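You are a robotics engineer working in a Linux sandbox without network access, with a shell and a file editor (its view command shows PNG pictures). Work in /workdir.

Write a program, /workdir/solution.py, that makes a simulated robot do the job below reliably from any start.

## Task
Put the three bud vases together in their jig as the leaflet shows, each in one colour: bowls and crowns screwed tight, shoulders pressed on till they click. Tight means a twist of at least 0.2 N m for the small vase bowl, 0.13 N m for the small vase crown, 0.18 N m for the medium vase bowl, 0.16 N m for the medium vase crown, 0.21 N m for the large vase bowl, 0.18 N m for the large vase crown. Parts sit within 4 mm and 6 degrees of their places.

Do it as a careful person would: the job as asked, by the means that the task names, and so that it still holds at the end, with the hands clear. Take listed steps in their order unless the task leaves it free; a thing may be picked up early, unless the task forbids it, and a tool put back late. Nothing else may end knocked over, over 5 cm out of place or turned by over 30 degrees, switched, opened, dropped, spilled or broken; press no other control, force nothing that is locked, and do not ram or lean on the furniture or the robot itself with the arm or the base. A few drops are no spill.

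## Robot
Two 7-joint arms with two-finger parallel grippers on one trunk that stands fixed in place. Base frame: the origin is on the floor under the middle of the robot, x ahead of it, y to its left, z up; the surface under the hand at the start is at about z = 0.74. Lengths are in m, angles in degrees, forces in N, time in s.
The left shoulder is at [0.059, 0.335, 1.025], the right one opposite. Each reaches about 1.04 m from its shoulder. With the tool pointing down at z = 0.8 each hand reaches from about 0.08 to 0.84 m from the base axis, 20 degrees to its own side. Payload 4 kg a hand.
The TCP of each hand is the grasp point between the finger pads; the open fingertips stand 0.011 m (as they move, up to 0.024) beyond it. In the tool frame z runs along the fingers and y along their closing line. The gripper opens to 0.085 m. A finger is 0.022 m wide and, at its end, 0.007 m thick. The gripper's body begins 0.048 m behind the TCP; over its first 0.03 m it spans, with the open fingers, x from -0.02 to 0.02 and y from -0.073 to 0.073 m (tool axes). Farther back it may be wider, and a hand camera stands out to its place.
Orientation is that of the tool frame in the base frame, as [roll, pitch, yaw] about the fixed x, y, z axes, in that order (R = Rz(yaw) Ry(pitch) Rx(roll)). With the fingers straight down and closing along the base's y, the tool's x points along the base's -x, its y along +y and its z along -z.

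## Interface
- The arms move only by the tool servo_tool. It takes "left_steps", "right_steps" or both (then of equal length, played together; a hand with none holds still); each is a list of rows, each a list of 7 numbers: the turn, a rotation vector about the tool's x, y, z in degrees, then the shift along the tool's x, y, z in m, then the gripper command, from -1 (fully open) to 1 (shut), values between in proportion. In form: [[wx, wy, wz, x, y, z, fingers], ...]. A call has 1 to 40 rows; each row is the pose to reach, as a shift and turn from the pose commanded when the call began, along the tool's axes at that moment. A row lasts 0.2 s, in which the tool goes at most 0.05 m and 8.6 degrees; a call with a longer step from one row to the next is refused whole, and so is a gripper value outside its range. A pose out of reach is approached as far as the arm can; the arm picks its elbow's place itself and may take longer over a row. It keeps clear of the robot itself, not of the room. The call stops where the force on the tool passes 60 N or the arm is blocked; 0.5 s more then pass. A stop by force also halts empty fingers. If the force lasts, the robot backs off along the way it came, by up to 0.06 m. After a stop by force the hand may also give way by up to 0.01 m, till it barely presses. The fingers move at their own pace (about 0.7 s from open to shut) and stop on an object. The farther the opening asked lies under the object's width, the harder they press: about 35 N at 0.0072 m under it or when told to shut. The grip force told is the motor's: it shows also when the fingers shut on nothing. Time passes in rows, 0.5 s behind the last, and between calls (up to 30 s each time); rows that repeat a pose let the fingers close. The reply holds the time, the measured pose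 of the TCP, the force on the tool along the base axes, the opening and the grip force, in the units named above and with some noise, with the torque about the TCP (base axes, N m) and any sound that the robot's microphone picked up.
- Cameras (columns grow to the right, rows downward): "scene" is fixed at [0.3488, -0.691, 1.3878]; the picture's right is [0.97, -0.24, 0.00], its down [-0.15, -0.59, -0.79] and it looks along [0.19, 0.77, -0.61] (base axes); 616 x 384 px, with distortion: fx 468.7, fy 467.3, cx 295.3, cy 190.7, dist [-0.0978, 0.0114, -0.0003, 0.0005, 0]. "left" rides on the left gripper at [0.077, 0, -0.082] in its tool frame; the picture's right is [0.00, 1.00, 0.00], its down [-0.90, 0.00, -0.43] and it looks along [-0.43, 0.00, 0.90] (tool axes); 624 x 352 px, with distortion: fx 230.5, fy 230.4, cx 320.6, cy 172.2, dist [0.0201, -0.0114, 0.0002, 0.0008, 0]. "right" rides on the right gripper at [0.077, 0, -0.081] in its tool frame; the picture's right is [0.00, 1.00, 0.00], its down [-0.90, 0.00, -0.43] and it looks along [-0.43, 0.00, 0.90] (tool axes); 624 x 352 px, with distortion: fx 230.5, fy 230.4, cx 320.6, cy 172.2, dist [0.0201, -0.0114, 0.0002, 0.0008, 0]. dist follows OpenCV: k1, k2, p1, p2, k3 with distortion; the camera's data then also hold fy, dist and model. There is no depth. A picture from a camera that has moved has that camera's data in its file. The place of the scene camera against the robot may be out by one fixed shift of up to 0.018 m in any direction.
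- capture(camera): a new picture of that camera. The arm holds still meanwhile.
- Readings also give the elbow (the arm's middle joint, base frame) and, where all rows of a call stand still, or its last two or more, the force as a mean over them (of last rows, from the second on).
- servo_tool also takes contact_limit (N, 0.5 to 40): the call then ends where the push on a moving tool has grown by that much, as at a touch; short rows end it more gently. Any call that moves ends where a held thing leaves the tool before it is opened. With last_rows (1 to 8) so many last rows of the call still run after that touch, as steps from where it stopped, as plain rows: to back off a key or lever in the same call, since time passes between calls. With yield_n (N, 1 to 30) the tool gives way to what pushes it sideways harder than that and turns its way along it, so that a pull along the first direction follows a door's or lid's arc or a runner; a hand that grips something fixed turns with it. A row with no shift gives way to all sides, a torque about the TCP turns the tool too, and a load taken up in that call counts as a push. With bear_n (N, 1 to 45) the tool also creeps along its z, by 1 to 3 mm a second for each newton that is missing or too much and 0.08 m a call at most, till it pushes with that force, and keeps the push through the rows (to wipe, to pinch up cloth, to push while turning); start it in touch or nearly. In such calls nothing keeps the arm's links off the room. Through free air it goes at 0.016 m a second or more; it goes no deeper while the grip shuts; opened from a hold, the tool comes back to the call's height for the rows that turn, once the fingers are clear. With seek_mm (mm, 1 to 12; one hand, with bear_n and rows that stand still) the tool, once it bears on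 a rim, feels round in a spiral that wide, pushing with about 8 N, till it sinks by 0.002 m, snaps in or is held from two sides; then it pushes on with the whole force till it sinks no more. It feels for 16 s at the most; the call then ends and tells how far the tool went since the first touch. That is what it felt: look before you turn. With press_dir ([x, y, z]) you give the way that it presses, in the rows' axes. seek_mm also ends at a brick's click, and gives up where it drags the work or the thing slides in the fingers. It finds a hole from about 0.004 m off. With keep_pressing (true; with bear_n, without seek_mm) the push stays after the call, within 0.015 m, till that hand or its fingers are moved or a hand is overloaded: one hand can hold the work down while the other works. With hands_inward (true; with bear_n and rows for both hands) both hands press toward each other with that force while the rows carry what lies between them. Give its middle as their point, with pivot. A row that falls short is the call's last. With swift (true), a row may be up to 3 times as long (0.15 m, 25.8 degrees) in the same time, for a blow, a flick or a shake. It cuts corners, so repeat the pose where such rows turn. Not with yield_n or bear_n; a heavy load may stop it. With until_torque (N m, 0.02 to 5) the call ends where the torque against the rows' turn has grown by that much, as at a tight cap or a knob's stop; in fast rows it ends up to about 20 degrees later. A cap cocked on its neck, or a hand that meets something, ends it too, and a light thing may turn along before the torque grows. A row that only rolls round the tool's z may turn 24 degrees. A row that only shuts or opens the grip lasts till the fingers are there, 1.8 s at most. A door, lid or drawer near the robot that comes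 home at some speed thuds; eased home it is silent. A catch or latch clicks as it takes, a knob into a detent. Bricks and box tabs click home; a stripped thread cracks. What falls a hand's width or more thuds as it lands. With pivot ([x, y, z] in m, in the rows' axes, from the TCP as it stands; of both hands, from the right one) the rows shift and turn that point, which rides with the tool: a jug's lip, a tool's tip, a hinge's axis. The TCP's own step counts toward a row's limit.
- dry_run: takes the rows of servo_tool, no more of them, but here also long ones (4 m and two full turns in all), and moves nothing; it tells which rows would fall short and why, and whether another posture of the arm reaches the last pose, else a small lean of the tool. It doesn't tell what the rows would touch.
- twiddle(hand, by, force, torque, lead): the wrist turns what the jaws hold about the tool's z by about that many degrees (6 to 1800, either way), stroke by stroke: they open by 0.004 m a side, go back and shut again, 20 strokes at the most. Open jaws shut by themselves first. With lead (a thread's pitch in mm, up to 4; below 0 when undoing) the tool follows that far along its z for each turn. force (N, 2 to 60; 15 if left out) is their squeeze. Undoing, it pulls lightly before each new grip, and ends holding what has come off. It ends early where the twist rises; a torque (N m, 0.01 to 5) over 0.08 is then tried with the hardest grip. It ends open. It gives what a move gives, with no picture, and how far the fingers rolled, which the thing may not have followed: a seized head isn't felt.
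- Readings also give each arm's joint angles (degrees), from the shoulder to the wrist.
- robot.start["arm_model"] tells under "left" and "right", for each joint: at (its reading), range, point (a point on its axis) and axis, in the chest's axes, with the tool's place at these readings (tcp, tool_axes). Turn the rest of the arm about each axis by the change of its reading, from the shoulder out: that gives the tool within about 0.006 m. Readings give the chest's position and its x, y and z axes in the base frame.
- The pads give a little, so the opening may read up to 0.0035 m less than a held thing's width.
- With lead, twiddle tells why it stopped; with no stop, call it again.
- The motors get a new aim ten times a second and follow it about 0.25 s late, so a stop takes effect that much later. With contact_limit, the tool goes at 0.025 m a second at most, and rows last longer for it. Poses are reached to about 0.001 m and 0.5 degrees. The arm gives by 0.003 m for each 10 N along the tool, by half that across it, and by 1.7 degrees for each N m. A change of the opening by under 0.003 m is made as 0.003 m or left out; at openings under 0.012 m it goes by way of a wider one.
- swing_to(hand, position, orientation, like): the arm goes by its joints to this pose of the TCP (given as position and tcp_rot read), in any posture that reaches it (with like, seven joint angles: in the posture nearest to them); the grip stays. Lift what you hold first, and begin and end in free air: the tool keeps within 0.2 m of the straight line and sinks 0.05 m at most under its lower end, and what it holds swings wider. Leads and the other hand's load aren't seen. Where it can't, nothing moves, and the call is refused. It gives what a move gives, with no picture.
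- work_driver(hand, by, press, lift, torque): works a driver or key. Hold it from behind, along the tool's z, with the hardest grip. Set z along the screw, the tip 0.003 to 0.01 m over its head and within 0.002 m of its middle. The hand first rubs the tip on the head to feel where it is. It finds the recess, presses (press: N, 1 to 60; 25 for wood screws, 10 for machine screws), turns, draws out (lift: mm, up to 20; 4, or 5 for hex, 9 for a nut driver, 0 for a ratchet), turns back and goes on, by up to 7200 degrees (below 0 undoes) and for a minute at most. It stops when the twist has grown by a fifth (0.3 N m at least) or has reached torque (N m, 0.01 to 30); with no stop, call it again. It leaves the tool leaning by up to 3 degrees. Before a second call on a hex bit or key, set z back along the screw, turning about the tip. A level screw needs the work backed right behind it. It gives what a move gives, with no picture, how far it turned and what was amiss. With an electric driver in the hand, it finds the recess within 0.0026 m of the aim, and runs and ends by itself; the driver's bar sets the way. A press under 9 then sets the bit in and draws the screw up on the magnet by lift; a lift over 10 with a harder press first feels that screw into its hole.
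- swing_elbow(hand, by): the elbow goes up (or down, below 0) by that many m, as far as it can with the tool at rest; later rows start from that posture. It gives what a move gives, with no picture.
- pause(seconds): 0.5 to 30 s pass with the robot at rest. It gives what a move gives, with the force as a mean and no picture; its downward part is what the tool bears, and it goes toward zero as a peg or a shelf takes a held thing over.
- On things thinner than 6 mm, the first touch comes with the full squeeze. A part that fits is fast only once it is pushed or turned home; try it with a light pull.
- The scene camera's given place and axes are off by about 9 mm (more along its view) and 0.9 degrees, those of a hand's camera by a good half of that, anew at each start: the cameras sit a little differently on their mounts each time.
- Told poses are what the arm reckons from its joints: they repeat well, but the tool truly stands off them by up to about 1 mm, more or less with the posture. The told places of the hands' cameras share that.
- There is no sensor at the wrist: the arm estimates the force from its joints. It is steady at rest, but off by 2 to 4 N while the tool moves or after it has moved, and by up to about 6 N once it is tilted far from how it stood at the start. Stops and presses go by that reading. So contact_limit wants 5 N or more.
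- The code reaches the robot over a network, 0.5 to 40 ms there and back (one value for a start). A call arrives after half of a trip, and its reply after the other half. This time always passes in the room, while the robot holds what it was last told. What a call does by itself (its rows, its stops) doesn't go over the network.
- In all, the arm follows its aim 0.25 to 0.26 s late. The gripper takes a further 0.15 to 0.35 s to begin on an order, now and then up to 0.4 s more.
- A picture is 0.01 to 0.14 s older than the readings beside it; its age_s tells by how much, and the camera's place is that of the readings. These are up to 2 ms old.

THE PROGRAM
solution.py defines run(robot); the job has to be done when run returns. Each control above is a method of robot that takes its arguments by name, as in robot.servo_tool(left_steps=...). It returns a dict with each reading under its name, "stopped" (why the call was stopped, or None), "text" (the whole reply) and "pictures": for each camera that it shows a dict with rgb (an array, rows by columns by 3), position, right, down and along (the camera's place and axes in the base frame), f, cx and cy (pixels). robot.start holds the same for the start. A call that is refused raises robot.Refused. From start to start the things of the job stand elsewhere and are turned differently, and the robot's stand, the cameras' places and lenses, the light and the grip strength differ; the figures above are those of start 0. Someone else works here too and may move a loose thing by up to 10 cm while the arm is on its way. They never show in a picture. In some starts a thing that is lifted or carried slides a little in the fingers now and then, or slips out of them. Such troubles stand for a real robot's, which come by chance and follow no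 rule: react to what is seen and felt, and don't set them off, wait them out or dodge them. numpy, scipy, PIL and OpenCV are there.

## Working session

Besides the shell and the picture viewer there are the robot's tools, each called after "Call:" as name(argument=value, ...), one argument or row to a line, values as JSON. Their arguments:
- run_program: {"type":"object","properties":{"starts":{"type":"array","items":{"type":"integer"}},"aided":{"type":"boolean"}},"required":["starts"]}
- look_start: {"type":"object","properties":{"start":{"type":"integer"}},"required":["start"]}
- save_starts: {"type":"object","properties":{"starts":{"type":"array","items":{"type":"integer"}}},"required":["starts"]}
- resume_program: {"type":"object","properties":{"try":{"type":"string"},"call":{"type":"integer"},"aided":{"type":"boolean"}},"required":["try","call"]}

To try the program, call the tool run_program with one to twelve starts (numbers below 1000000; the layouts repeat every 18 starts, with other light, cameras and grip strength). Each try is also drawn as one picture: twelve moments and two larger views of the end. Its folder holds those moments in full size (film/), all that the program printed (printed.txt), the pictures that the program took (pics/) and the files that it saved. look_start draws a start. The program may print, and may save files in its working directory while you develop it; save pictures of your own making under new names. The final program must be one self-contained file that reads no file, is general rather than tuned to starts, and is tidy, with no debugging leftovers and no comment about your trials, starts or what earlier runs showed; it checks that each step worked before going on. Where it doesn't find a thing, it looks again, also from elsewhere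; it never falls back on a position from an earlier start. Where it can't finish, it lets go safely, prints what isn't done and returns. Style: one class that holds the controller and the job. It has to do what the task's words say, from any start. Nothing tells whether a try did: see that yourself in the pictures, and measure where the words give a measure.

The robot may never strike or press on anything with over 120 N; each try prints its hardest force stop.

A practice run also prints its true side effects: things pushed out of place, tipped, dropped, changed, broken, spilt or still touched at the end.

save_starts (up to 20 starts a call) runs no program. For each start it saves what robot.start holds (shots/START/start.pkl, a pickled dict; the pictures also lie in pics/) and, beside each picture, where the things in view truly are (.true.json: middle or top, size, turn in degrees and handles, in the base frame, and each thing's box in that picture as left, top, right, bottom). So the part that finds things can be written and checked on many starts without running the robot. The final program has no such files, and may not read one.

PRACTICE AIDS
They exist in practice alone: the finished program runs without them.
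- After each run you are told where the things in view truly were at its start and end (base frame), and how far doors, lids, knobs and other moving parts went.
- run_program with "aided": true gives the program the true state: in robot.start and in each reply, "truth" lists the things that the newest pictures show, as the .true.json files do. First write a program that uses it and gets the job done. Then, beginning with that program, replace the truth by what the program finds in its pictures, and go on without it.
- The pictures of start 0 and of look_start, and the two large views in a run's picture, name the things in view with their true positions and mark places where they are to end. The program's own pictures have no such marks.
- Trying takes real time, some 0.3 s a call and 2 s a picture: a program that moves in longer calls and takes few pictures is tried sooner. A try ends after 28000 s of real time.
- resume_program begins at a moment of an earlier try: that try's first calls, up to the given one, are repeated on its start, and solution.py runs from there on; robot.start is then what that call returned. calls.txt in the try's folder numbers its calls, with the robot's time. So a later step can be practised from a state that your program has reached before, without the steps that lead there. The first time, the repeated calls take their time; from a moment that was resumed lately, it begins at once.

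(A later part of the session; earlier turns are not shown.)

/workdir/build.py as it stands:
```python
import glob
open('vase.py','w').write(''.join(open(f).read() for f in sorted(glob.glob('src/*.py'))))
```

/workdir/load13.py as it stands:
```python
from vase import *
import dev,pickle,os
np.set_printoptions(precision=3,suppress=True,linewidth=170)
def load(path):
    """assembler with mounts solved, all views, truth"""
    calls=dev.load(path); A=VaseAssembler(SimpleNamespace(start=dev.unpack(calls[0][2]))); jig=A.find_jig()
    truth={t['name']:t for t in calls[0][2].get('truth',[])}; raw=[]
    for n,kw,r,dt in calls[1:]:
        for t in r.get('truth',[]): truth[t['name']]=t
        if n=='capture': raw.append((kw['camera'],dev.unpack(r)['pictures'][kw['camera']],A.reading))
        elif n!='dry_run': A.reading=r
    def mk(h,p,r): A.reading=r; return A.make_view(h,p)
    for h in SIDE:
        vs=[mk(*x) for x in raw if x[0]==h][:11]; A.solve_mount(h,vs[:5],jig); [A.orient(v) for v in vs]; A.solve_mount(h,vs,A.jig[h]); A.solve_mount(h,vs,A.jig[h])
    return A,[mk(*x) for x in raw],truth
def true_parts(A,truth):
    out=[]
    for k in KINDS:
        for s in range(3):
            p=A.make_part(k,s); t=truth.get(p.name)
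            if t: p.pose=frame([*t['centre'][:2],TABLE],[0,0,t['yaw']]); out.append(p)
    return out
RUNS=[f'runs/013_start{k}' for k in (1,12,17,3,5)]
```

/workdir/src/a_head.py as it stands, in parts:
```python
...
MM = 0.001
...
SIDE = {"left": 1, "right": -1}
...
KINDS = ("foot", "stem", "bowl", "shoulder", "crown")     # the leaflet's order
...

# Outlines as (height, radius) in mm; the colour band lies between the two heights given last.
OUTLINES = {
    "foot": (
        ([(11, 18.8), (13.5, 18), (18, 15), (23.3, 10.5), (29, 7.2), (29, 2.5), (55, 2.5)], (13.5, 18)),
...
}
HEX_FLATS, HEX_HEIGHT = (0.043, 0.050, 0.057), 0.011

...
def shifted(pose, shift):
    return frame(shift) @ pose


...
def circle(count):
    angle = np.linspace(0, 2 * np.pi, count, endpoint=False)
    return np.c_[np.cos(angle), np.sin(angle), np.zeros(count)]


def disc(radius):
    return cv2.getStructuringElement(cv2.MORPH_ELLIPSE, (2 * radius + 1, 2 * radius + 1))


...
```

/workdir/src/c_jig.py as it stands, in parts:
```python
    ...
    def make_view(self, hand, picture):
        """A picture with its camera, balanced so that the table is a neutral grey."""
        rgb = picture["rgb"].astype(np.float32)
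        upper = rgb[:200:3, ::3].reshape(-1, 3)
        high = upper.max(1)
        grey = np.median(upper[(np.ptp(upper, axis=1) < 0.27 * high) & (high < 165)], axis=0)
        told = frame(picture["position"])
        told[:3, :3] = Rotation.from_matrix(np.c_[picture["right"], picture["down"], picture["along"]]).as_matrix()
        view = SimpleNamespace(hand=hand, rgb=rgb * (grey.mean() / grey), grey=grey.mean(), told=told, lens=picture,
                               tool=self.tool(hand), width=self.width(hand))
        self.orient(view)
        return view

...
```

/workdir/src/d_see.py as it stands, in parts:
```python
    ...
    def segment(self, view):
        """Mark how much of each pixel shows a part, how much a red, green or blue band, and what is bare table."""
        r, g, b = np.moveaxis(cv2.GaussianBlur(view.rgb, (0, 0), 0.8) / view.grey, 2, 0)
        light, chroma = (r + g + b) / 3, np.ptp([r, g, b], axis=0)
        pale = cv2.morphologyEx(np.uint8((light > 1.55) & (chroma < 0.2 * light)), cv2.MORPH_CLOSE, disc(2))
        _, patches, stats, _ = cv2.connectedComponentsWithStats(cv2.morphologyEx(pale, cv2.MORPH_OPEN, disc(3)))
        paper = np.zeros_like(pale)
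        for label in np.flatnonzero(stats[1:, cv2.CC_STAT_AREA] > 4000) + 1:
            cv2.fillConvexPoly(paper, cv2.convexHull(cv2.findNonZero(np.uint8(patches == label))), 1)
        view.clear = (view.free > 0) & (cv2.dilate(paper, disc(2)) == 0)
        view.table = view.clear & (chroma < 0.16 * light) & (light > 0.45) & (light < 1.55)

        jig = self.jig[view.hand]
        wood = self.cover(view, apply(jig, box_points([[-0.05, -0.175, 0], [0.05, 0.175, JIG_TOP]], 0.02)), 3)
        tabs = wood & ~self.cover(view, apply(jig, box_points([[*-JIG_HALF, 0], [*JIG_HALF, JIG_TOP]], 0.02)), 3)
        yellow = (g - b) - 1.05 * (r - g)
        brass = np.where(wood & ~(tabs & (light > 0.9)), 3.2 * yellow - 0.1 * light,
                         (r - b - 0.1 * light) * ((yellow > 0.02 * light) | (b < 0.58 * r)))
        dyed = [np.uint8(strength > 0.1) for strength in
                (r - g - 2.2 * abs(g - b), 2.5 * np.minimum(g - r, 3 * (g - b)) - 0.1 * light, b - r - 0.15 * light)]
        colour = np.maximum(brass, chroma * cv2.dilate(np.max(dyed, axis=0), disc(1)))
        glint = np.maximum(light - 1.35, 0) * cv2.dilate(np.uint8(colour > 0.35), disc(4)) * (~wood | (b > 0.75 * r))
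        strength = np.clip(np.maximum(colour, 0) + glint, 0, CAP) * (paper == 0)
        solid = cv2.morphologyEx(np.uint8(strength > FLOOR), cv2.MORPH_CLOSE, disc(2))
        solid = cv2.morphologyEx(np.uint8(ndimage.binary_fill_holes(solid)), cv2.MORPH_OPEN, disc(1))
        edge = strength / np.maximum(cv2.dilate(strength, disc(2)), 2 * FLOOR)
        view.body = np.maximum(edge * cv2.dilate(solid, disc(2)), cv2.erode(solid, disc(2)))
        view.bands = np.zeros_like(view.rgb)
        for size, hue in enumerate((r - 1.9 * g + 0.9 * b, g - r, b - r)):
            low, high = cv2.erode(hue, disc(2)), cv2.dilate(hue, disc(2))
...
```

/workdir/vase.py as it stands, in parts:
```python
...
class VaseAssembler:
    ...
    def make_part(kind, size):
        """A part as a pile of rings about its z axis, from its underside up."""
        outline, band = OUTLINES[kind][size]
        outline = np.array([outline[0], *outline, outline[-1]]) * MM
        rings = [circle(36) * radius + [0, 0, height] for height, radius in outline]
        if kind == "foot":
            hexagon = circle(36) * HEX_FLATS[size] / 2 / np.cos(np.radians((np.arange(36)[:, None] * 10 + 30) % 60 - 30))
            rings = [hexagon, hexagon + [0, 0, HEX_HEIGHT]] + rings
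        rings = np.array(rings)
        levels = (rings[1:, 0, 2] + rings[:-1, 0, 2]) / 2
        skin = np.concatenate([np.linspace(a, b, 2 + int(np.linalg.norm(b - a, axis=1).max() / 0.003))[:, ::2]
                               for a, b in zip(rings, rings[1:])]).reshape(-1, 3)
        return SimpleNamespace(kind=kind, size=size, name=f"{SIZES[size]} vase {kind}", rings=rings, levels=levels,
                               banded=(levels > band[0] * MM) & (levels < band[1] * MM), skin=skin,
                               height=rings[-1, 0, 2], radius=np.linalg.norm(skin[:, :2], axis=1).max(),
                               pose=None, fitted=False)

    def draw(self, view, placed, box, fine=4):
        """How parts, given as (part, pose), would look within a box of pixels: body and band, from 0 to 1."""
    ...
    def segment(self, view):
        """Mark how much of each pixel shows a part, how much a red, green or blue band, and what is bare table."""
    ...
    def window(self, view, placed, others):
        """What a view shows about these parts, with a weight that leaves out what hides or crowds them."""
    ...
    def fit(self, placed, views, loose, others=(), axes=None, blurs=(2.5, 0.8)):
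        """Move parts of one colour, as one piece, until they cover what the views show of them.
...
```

View /workdir/v/c.png

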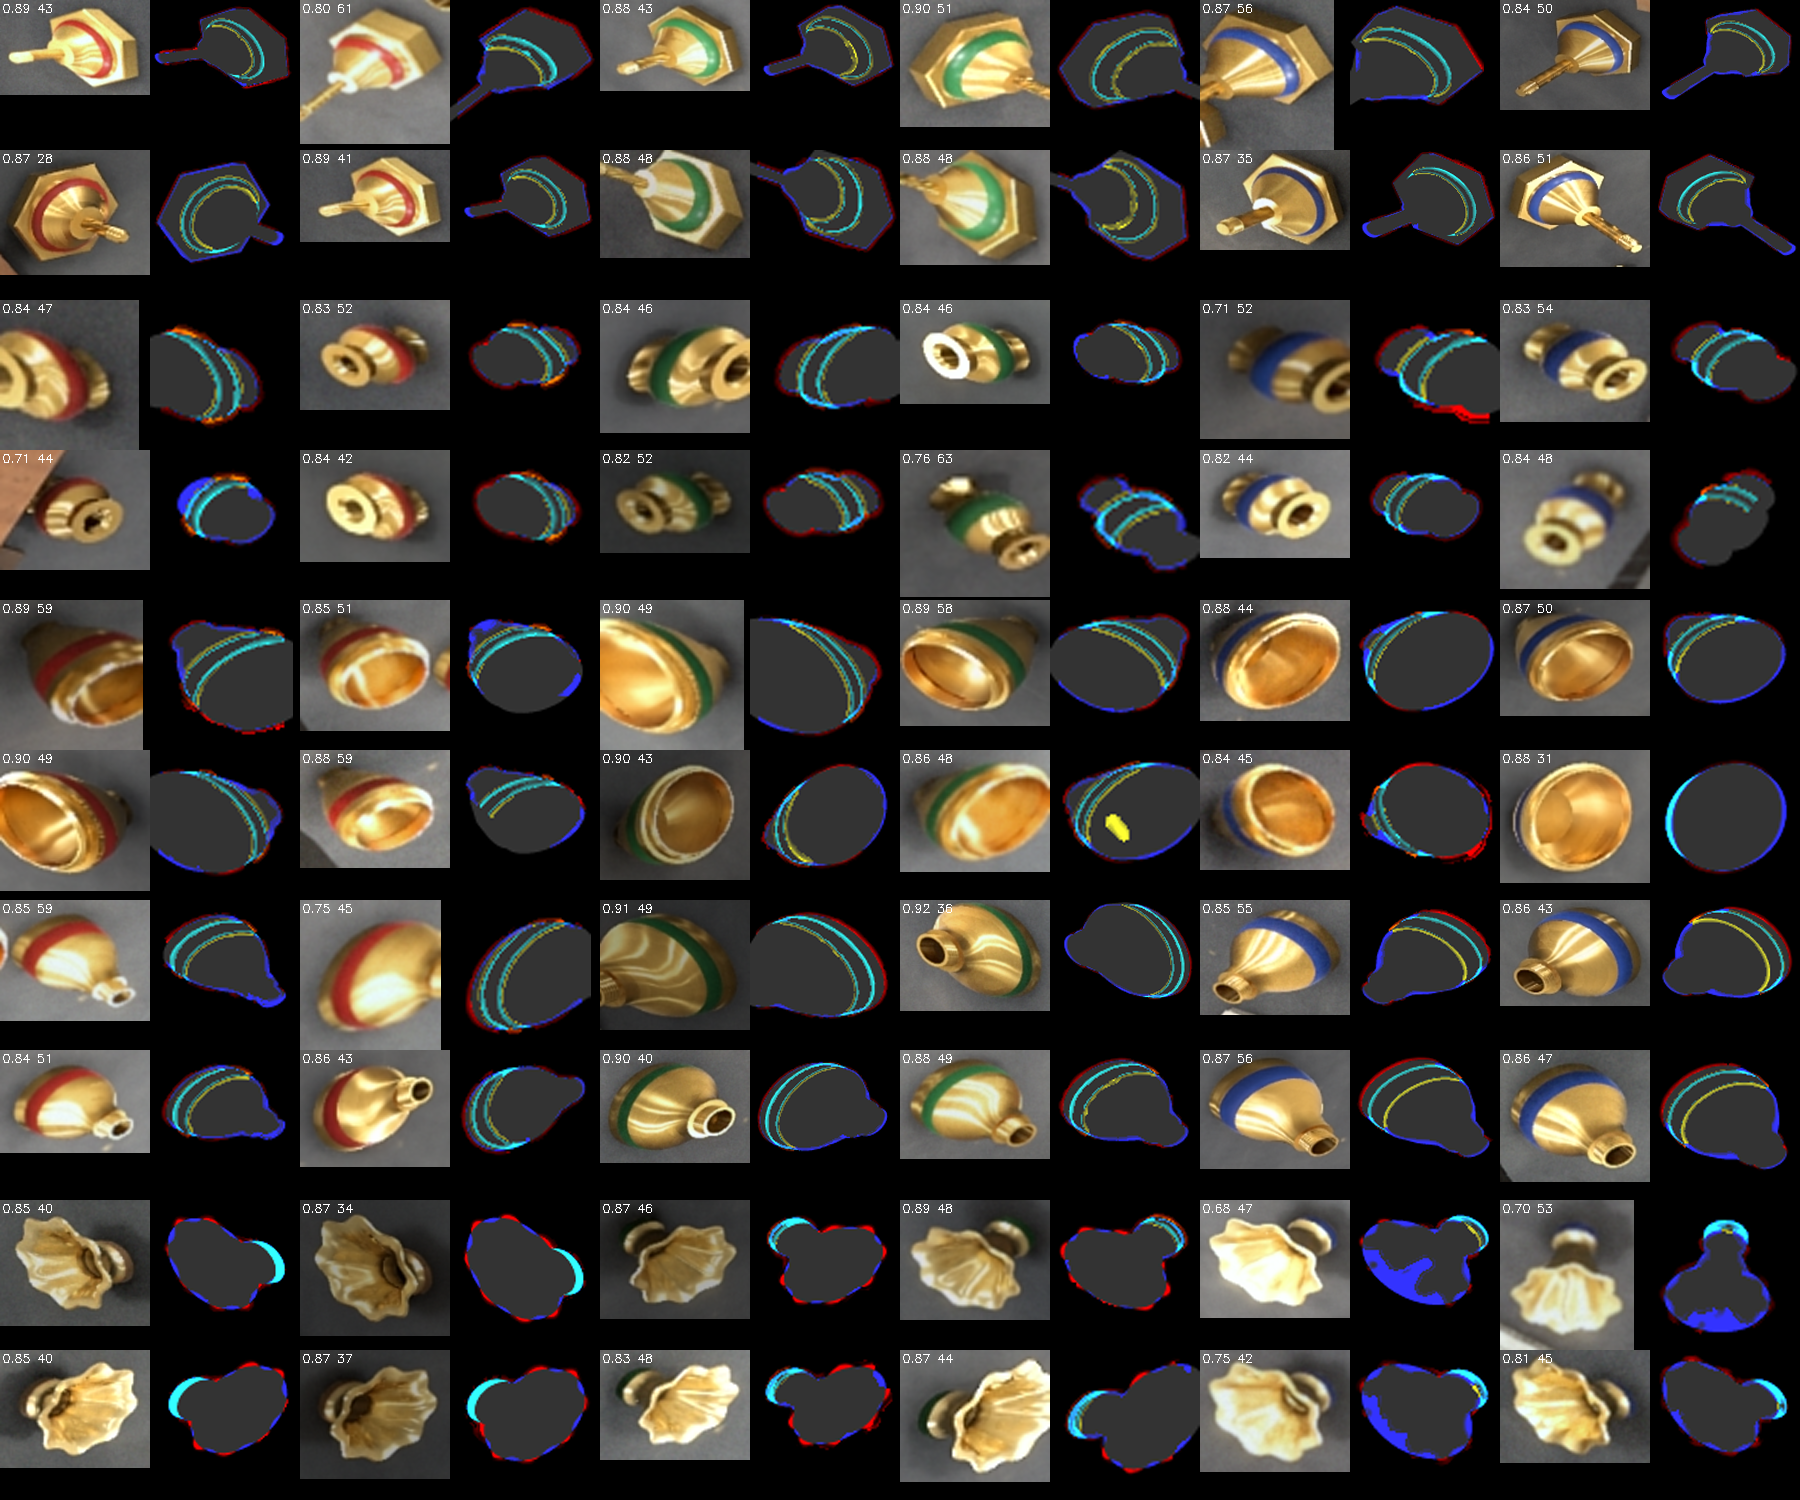

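```bash
cd /workdir; python3 - <<'E'
s=open('src/c_jig.py').read()
s=s.replace("        view = SimpleNamespace(hand=hand, rgb=rgb * (grey.mean() / grey), grey=grey.mean(), told=told, lens=picture,\n","        rgb = np.minimum(rgb / grey, 255 / grey.max()) * grey.mean()\n        view = SimpleNamespace(hand=hand, rgb=rgb, grey=grey.mean(), told=told, lens=picture,\n")
open('src/c_jig.py','w').write(s)
s=open('src/d_see.py').read()
s=s.replace("        pale = cv2.morphologyEx(np.uint8((light > 1.55) & (chroma","        bright = min(1.55, 185 / view.grey)\n        pale = cv2.morphologyEx(np.uint8((light > bright) & (chroma")
s=s.replace("(light > 0.45) & (light < 1.55)","(light > 0.45) & (light < bright)")
s=s.replace("glint = np.maximum(light - 1.35, 0) * cv2.dilate(np.uint8(colour > 0.35), disc(4)) * (~wood | (b > 0.75 * r))","glint = np.maximum(light - 0.95 * bright, 0) * cv2.dilate(np.uint8(colour > 0.25), disc(5)) * (~wood | (b > 0.75 * r))")
open('src/d_see.py','w').write(s)
E
python3 build.py; rm -f v/*.png; python3 - <<'E'
from load13 import *
for run in RUNS:
    A,views,truth=load(run); print([int(v.grey) for v in views])
S=pickle.load(open('runs/004_start0/shots.pkl','rb')); print([s['tag'] for s in S])
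ims=[s['pictures'][s['hand']]['rgb'][150:352,200:440] for s in S if ('crown' in s['tag'] or 'stem' in s['tag'])]
ims=[cv2.resize(i,None,fx=1.3,fy=1.3,interpolation=cv2.INTER_CUBIC) for i in ims]; ims+=[ims[0]*0]*6
cv2.imwrite('v/c.png',np.vstack([np.hstack(ims[i*6:i*6+6]) for i in range(len(ims)//6)])[...,::-1])
E
```

```text
[62, 69, 64, 65, 63, 70, 62, 56, 62, 60, 56, 50, 51, 55, 56, 53, 60, 55, 52, 75, 65, 73]
[119, 117, 110, 124, 120, 124, 112, 65, 66, 113, 108, 118, 127, 121, 133, 109, 133, 130, 68, 108, 137, 136]
[92, 97, 92, 92, 100, 98, 88, 66, 73, 81, 82, 88, 96, 96, 99, 89, 96, 102, 81, 94, 101, 104]
[115, 106, 130, 112, 112, 113, 98, 81, 82, 107, 101, 92, 107, 97, 101, 100, 96, 98, 71, 76, 103, 98]
[93, 95, 89, 84, 94, 95, 88, 78, 85, 92, 92, 88, 88, 86, 90, 89, 97, 96, 80, 94, 94, 105]
['cal', 'cal', 'cal', 'cal', 'cal', 'cal', 'cal', 'cal', 'cal', 'cal', 'cal', 'cal', 'cal', 'cal', 'cal', 'cal', 'cal', 'cal', 'cal', 'cal', 'cal', 'cal', 'small vase foot table', 'small vase foot own', 'small vase foot side', 'medium vase foot table', 'medium vase foot own', 'medium vase foot side', 'large vase foot table', 'large vase foot own', 'large vase foot side', 'small vase stem table', 'small vase stem own', 'small vase stem side', 'small vase stem under', 'medium vase stem table', 'medium vase stem own', 'medium vase stem side', 'medium vase stem under', 'large vase stem table', 'large vase stem own', 'large vase stem side', 'large vase stem under', 'small vase crown table', 'small vase crown own', 'small vase crown side', 'small vase crown under', 'large vase bowl table', 'large vase bowl own', 'large vase bowl side', 'large vase bowl under', 'medium vase shoulder table', 'medium vase shoulder own', 'medium vase shoulder side', 'medium vase shoulder under', 'small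 vase bowl table', 'small vase bowl own', 'small vase bowl side', 'small vase bowl under', 'medium vase bowl table', 'medium vase bowl own', 'medium vase bowl side', 'medium vase bowl under', 'small vase shoulder table', 'small vase shoulder own', 'small vase shoulder side', 'small vase shoulder under', 'medium vase crown table', 'medium vase crown own', 'medium vase crown side', 'medium vase crown under', 'large vase shoulder table', 'large vase shoulder own', 'large vase shoulder side', 'large vase shoulder under']
```

View /workdir/v/c.png

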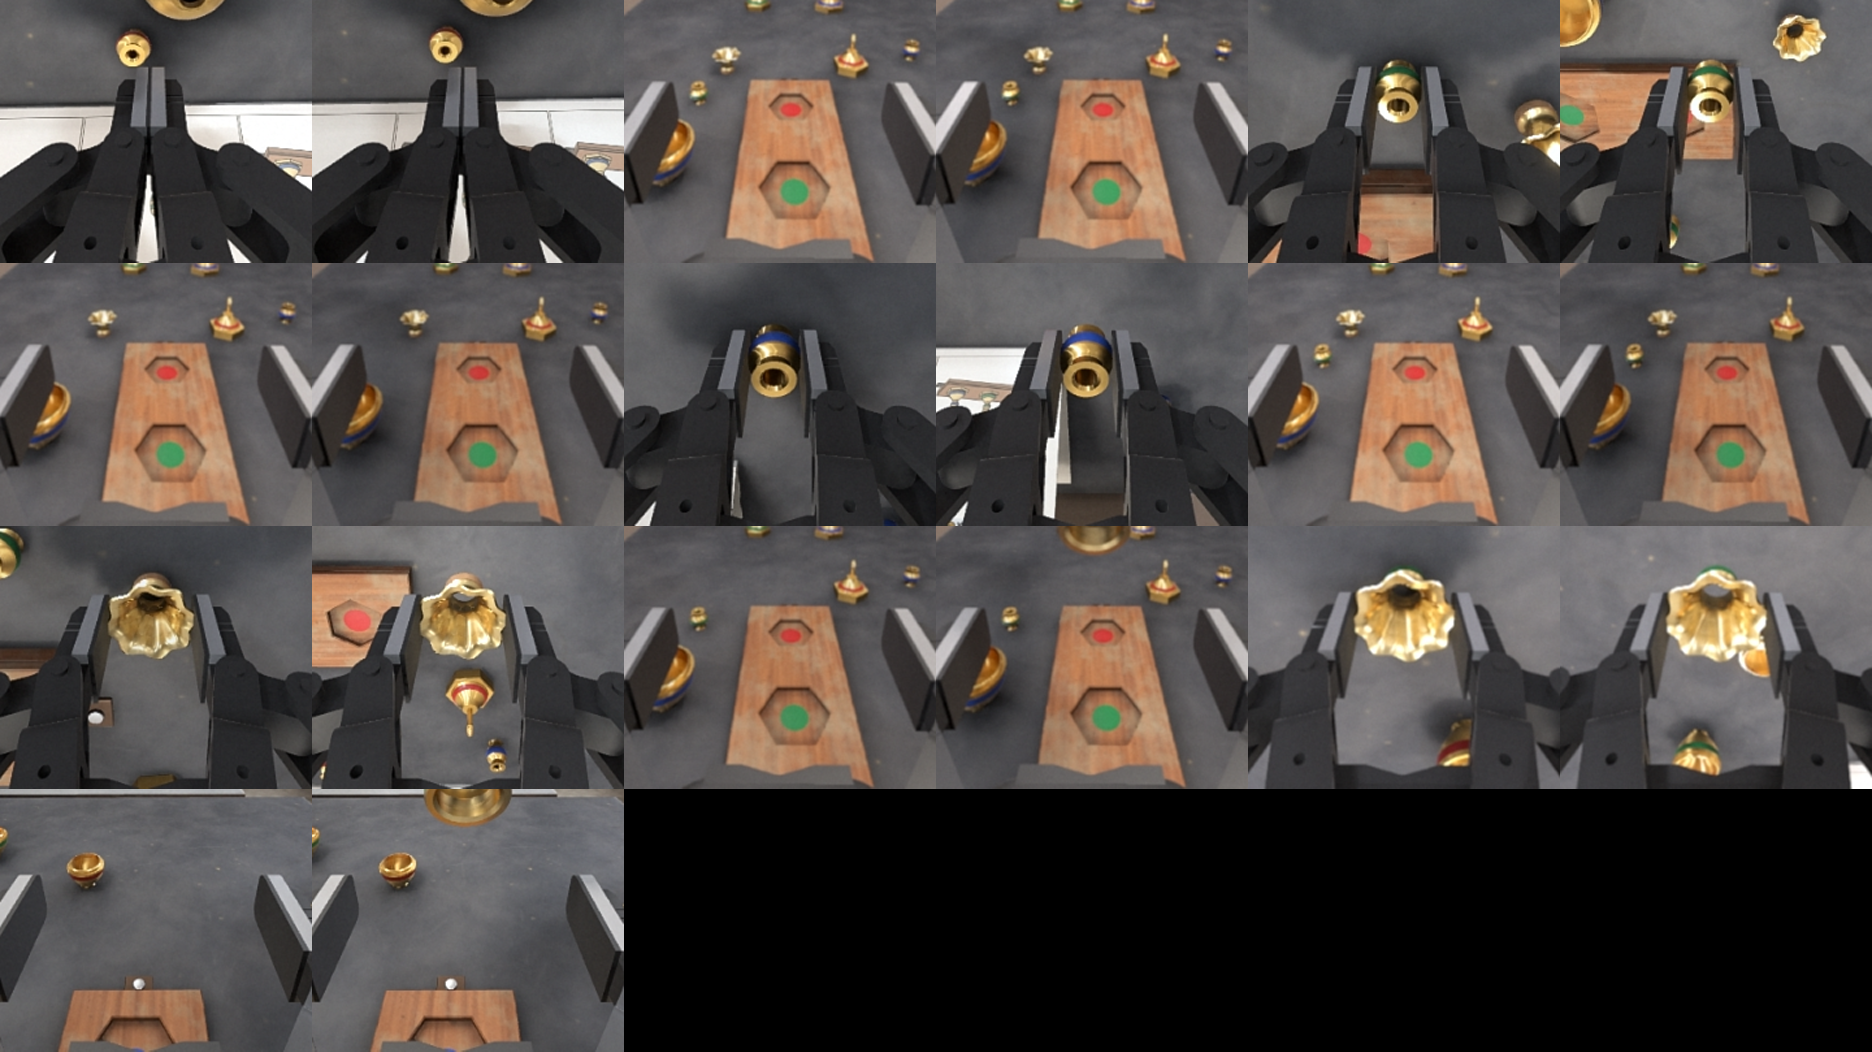

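```bash
cd /workdir; python3 - <<'E'
s=open('src/a_head.py').read()
a=s.index("# Outlines as"); b=s.index("HEX_FLATS, HEX")
s=s[:a]+'''# Outlines as (height, radius) in mm, and the corners between which the colour band lies.
OUTLINES = {
    "foot": ([(11, 18.8), (13.5, 18), (18, 15), (23.3, 10.5), (29, 7.2), (29, 2.5), (55, 2.5)],
             [(11, 22), (12.7, 21.5), (19.4, 17.3), (27, 11), (32.5, 7.8), (32.5, 3), (61, 3)],
             [(11, 25), (12, 24.7), (18.7, 22), (29, 13), (35.7, 8.8), (35.7, 4), (68, 4)]),
    "stem": ([(0, 7), (3.3, 5.5), (6.8, 9.3), (9.6, 9.8), (12.4, 9.3), (15.9, 5.5), (19.2, 7)],
             [(0, 7.5), (3.9, 6.1), (8.2, 10.1), (11.4, 10.5), (14.6, 10.1), (18.9, 6.1), (22.8, 7.5)],
             [(0, 8.4), (4.5, 7.1), (9.6, 11.1), (13, 11.5), (16.4, 11.1), (21.5, 7.1), (26, 8.4)]),
    "bowl": ([(0, 9.3), (2.5, 9.3), (10, 15.5), (19.5, 20.7), (26.5, 22), (29.5, 22), (29.5, 20), (34, 19.8)],
             [(0, 10.2), (2.5, 10.2), (11, 17.3), (22, 24), (30, 26), (33.8, 26), (33.8, 24), (38.3, 23.8)],
             [(0, 12), (2.5, 12), (12.5, 20.3), (25, 27.7), (34.5, 30), (38.3, 30), (38.3, 28), (42.8, 27.8)]),
    "shoulder": ([(0, 22.4), (4.5, 22.3), (12.5, 20.5), (21, 15), (27, 9.8), (33, 8), (33, 6), (39, 6)],
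                 [(0, 26.3), (5.5, 26.2), (14, 24.3), (22.5, 18.5), (31, 11.6), (38, 9.4), (38, 7), (44, 7)],
                 [(0, 30.2), (6, 30.1), (16.5, 27.8), (26, 21.5), (35, 13.3), (42.3, 11), (42.3, 8), (48.3, 8)]),
    "crown": ([(0, 9.6), (2, 9.6), (2.2, 9.6), (5.5, 9.6), (9.5, 6.7), (17, 10), (23, 13.5), (27, 18.3)],
              [(0, 10.5), (1, 10.5), (5, 10.5), (5.5, 10.5), (10, 8), (19, 12), (25.5, 16), (30, 21.5)],
              [(0, 11.5), (1, 11.5), (5, 11.5), (5.5, 11.5), (10.5, 9), (21, 13.8), (29, 18.6), (34, 25)]),
}
BANDS = {"foot": (1, 2), "stem": (2, 4), "bowl": (3, 4), "shoulder": (1, 2), "crown": (1, 2)}
'''+s[b:]
open('src/a_head.py','w').write(s)
s=open('src/d_see.py').read()
s=s.replace('''        outline, band = OUTLINES[kind][size]
        outline = np.array([outline[0], *outline, outline[-1]]) * MM
        rings = [circle(36) * radius + [0, 0, height] for height, radius in outline]
''','''        outline = np.array(OUTLINES[kind][size]) * MM
        band = outline[BANDS[kind], 0]
        rings = [circle(36) * radius + [0, 0, height] for height, radius in [outline[0], *outline, outline[-1]]]
''').replace("(levels > band[0] * MM) & (levels < band[1] * MM)","(levels > band[0]) & (levels < band[1])")
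s=s.replace("cv2.dilate(np.uint8(colour > 0.25), disc(5)) * (~wood","cv2.dilate(np.uint8(colour > 0.25), disc(5)) * view.free * (~wood")
open('src/d_see.py','w').write(s)
E
python3 build.py; cat > fit_outline.py <<'E'
from load13 import *
import vase,sys,copy
def gather():
    out=[]
    for run in RUNS:
        A,views,truth=load(run); P=true_parts(A,truth)
        for v in views: A.segment(v)
        for p in P:
            o=[q for q in P if q is not p]
            for h in SIDE:
                vs=[v for v in views if v.hand==h and (w:=A.window(v,[(p,p.pose)],o)) and w.seen>.6 and w.scale>650]
                if len(vs)<2: continue
                m,s=A.fit([(p,p.pose)],vs,[10,10,0,0,0,20*(p.kind=='foot')],o)
                ws=[w for v in vs if (w:=A.window(v,[(p,m@p.pose)],o)) and A.fit([(p,m@p.pose)],[v],[0]*6,o,blurs=(1,))[1]>.62]
                if ws: out.append((p.kind,p.size,m@p.pose,ws))
    return A,out
def refine(A,data,DZ=None):
  for kind in KINDS:
    for size in range(3):
        G=[(pose.copy(),ws) for k,s,pose,ws in data if (k,s)==(kind,size)]
        o0=np.array(OUTLINES[kind][size],float); n=len(o0); sig=np.full((n,2),.8); sig[0,0]=1e-3; sig[-1,0]=.15
        tie=[i for i in range(n-1) if o0[i,0]==o0[i+1,0]]
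        if kind=='foot': sig[4:,0]=.15; sig[5:,1]=.05; 
        if kind in('bowl','shoulder'): sig[5:7,0]=.2
        if kind=='crown' and size==0: sig[1:3,0]=1e-3
        def outline(q):
            o=o0+q[:2*n].reshape(n,2)
            for i in tie: o[i+1,0]=o[i,0]
            if kind=='stem': o=(o+np.c_[o[-1,0]-o[::-1,0],o[::-1,1]])/2
            o[:,0]=np.maximum.accumulate(o[:,0]); return o
        def res(q,only=None):
            L=list(OUTLINES[kind]); L[size]=outline(q); keep=OUTLINES[kind]; OUTLINES[kind]=L; p=A.make_part(kind,size); OUTLINES[kind]=keep
            out=[]
            for j,(pose,ws) in enumerate(G):
                P=shifted(pose,[q[2*n+1+2*j]*MM,q[2*n+2+2*j]*MM,q[2*n]*MM])
                out+=[cv2.GaussianBlur((A.draw(w.view,[(p,P)],w.box)-np.dstack([w.body,w.bands[...,size]]))*w.weight,(0,0),1).ravel() for w in ws]
            return out
        q=np.zeros(2*n+1+2*len(G)); S=np.r_[sig.ravel(),.7 if DZ is None else 1e-3,np.full(2*len(G),5.)]; owner=np.concatenate([np.full(w.weight.size*2,j) for j,(_,ws) in enumerate(G) for w in ws])
        c0=(np.concatenate(res(q))**2).sum()
        for it in range(4):
            r=np.concatenate(res(q)); J=[]
            for i in range(2*n+1):
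                d=np.zeros(len(q)); d[i]=.3; J.append((np.concatenate(res(q+d))-np.concatenate(res(q-d)))/.6)
            dxy=[]
            for a in range(2):
                d=np.zeros(len(q)); d[2*n+1+a::2]=.3; dxy.append((np.concatenate(res(q+d))-np.concatenate(res(q-d)))/.6)
            for j in range(len(G)): J+=[dxy[0]*(owner==j),dxy[1]*(owner==j)]
            J=np.array(J); K=np.diag(3/S**2); q+=np.linalg.solve(J@J.T+K,-J@r-K@q)
        o=outline(q).round(1); print(kind,size,sum(len(w) for _,w in G),'cost %.0f -> %.0f'%(c0,(np.concatenate(res(q))**2).sum()),'dz %.2f'%q[2*n],o.tolist(),flush=True)
        L=list(OUTLINES[kind]); L[size]=[tuple(x) for x in o.tolist()]; OUTLINES[kind]=tuple(L)
def write():
    s=open('src/a_head.py').read(); a=s.index('OUTLINES = {'); b=s.index('BANDS = {'); t='OUTLINES = {\n'
    for k in KINDS:
        t+=f'    "{k}": (\n'+',\n'.join('        ['+', '.join('(%g, %g)'%x for x in o)+']' for o in OUTLINES[k])+'),\n'
    open('src/a_head.py','w').write(s[:a]+t+'}\n'+s[b:])
if __name__=='__main__':
    A,data=gather(); refine(A,data,None if len(sys.argv)<2 else 0)
    if len(sys.argv)>1: write()
E
time python3 fit_outline.py
```

```text
foot 0 47 cost 2619 -> 1588 dz 0.81 [[11.0, 18.8], [14.2, 17.1], [18.8, 14.9], [23.0, 10.1], [29.0, 7.1], [29.0, 2.5], [54.7, 2.5]]
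foot 1 33 cost 1366 -> 1021 dz 0.81 [[11.0, 22.0], [13.2, 21.2], [19.9, 17.0], [26.8, 10.7], [32.5, 7.1], [32.5, 3.0], [60.8, 3.0]]
foot 2 46 cost 3860 -> 2235 dz 0.96 [[11.0, 25.0], [12.8, 23.7], [18.9, 21.6], [27.8, 11.8], [35.7, 8.1], [35.7, 4.0], [67.4, 3.9]]
stem 0 40 cost 681 -> 553 dz 0.27 [[0.0, 7.0], [3.3, 5.5], [7.4, 9.7], [9.6, 9.8], [11.7, 9.7], [15.9, 5.5], [19.2, 7.0]]
stem 1 27 cost 363 -> 253 dz -0.14 [[0.0, 7.6], [3.9, 6.0], [8.8, 9.9], [11.4, 9.9], [14.0, 9.9], [18.9, 6.0], [22.8, 7.6]]
stem 2 33 cost 1003 -> 711 dz -0.14 [[-0.0, 8.5], [4.5, 7.2], [10.2, 10.6], [13.0, 10.1], [15.9, 10.6], [21.6, 7.2], [26.1, 8.5]]
bowl 0 38 cost 1615 -> 704 dz -0.10 [[0.0, 7.8], [3.0, 8.6], [10.9, 14.4], [19.7, 20.0], [26.4, 22.1], [29.5, 22.0], [29.5, 20.0], [33.9, 18.4]]
bowl 1 24 cost 786 -> 512 dz -0.16 [[-0.0, 9.8], [2.5, 10.2], [11.2, 17.2], [22.2, 23.1], [30.6, 26.0], [33.8, 26.0], [33.8, 24.0], [38.3, 22.7]]
bowl 2 14 cost 887 -> 374 dz -0.13 [[0.0, 11.0], [2.4, 11.9], [13.1, 19.2], [25.0, 25.6], [34.0, 29.0], [38.3, 30.1], [38.3, 28.0], [42.8, 26.7]]
shoulder 0 23 cost 862 -> 524 dz -0.36 [[0.0, 21.7], [5.4, 21.5], [13.1, 20.3], [20.8, 14.9], [26.8, 9.4], [33.0, 8.1], [33.0, 5.9], [38.9, 5.8]]
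shoulder 1 53 cost 3067 -> 1134 dz -0.33 [[-0.0, 25.7], [7.2, 25.1], [14.9, 23.9], [22.4, 18.7], [30.8, 11.0], [38.0, 9.8], [38.0, 7.1], [44.0, 7.1]]
shoulder 2 45 cost 5972 -> 2311 dz -0.65 [[-0.0, 29.2], [8.2, 28.9], [18.4, 26.4], [25.6, 21.5], [34.8, 12.5], [42.4, 11.5], [42.4, 8.0], [48.4, 8.9]]
crown 0 59 cost 2020 -> 1539 dz -0.20 [[0.0, 7.7], [2.0, 9.1], [2.2, 9.2], [5.3, 9.9], [9.5, 6.6], [17.2, 9.7], [23.0, 13.5], [26.9, 18.3]]
crown 1 29 cost 1103 -> 822 dz 0.13 [[0.0, 9.1], [1.2, 9.6], [4.9, 10.8], [5.5, 10.4], [10.0, 7.8], [19.1, 11.8], [25.5, 16.0], [30.0, 21.7]]
crown 2 19 cost 1802 -> 1280 dz -1.04 [[0.0, 9.1], [1.3, 9.7], [5.1, 11.4], [5.7, 11.5], [10.6, 8.7], [21.2, 13.3], [29.0, 18.6], [33.9, 24.9]]
real	0m44.548s
user	0m49.991s
sys	0m1.726s
```

```bash
cd /workdir; ls; wc -l src/*.py; cat build.py
```

```text
__pycache__
build.py
cal0.pkl
cal1.py
calls.py
dev.py
fit_outline.py
load13.py
mech.py
pics
runs
shots
side.py
solution.py
src
start0
stats.py
stats2.py
t_cal.py
t_col.py
t_dots.py
t_fit.py
t_jig.py
t_ortho.py
t_ov.py
t_seg.py
t_v.py
v
vase.py
vlib.py
xlib.py
  134 src/a_head.py
   83 src/b_move.py
  152 src/c_jig.py
  150 src/d_see.py
  519 total
import glob
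open('vase.py','w').write(''.join(open(f).read() for f in sorted(glob.glob('src/*.py'))))
```

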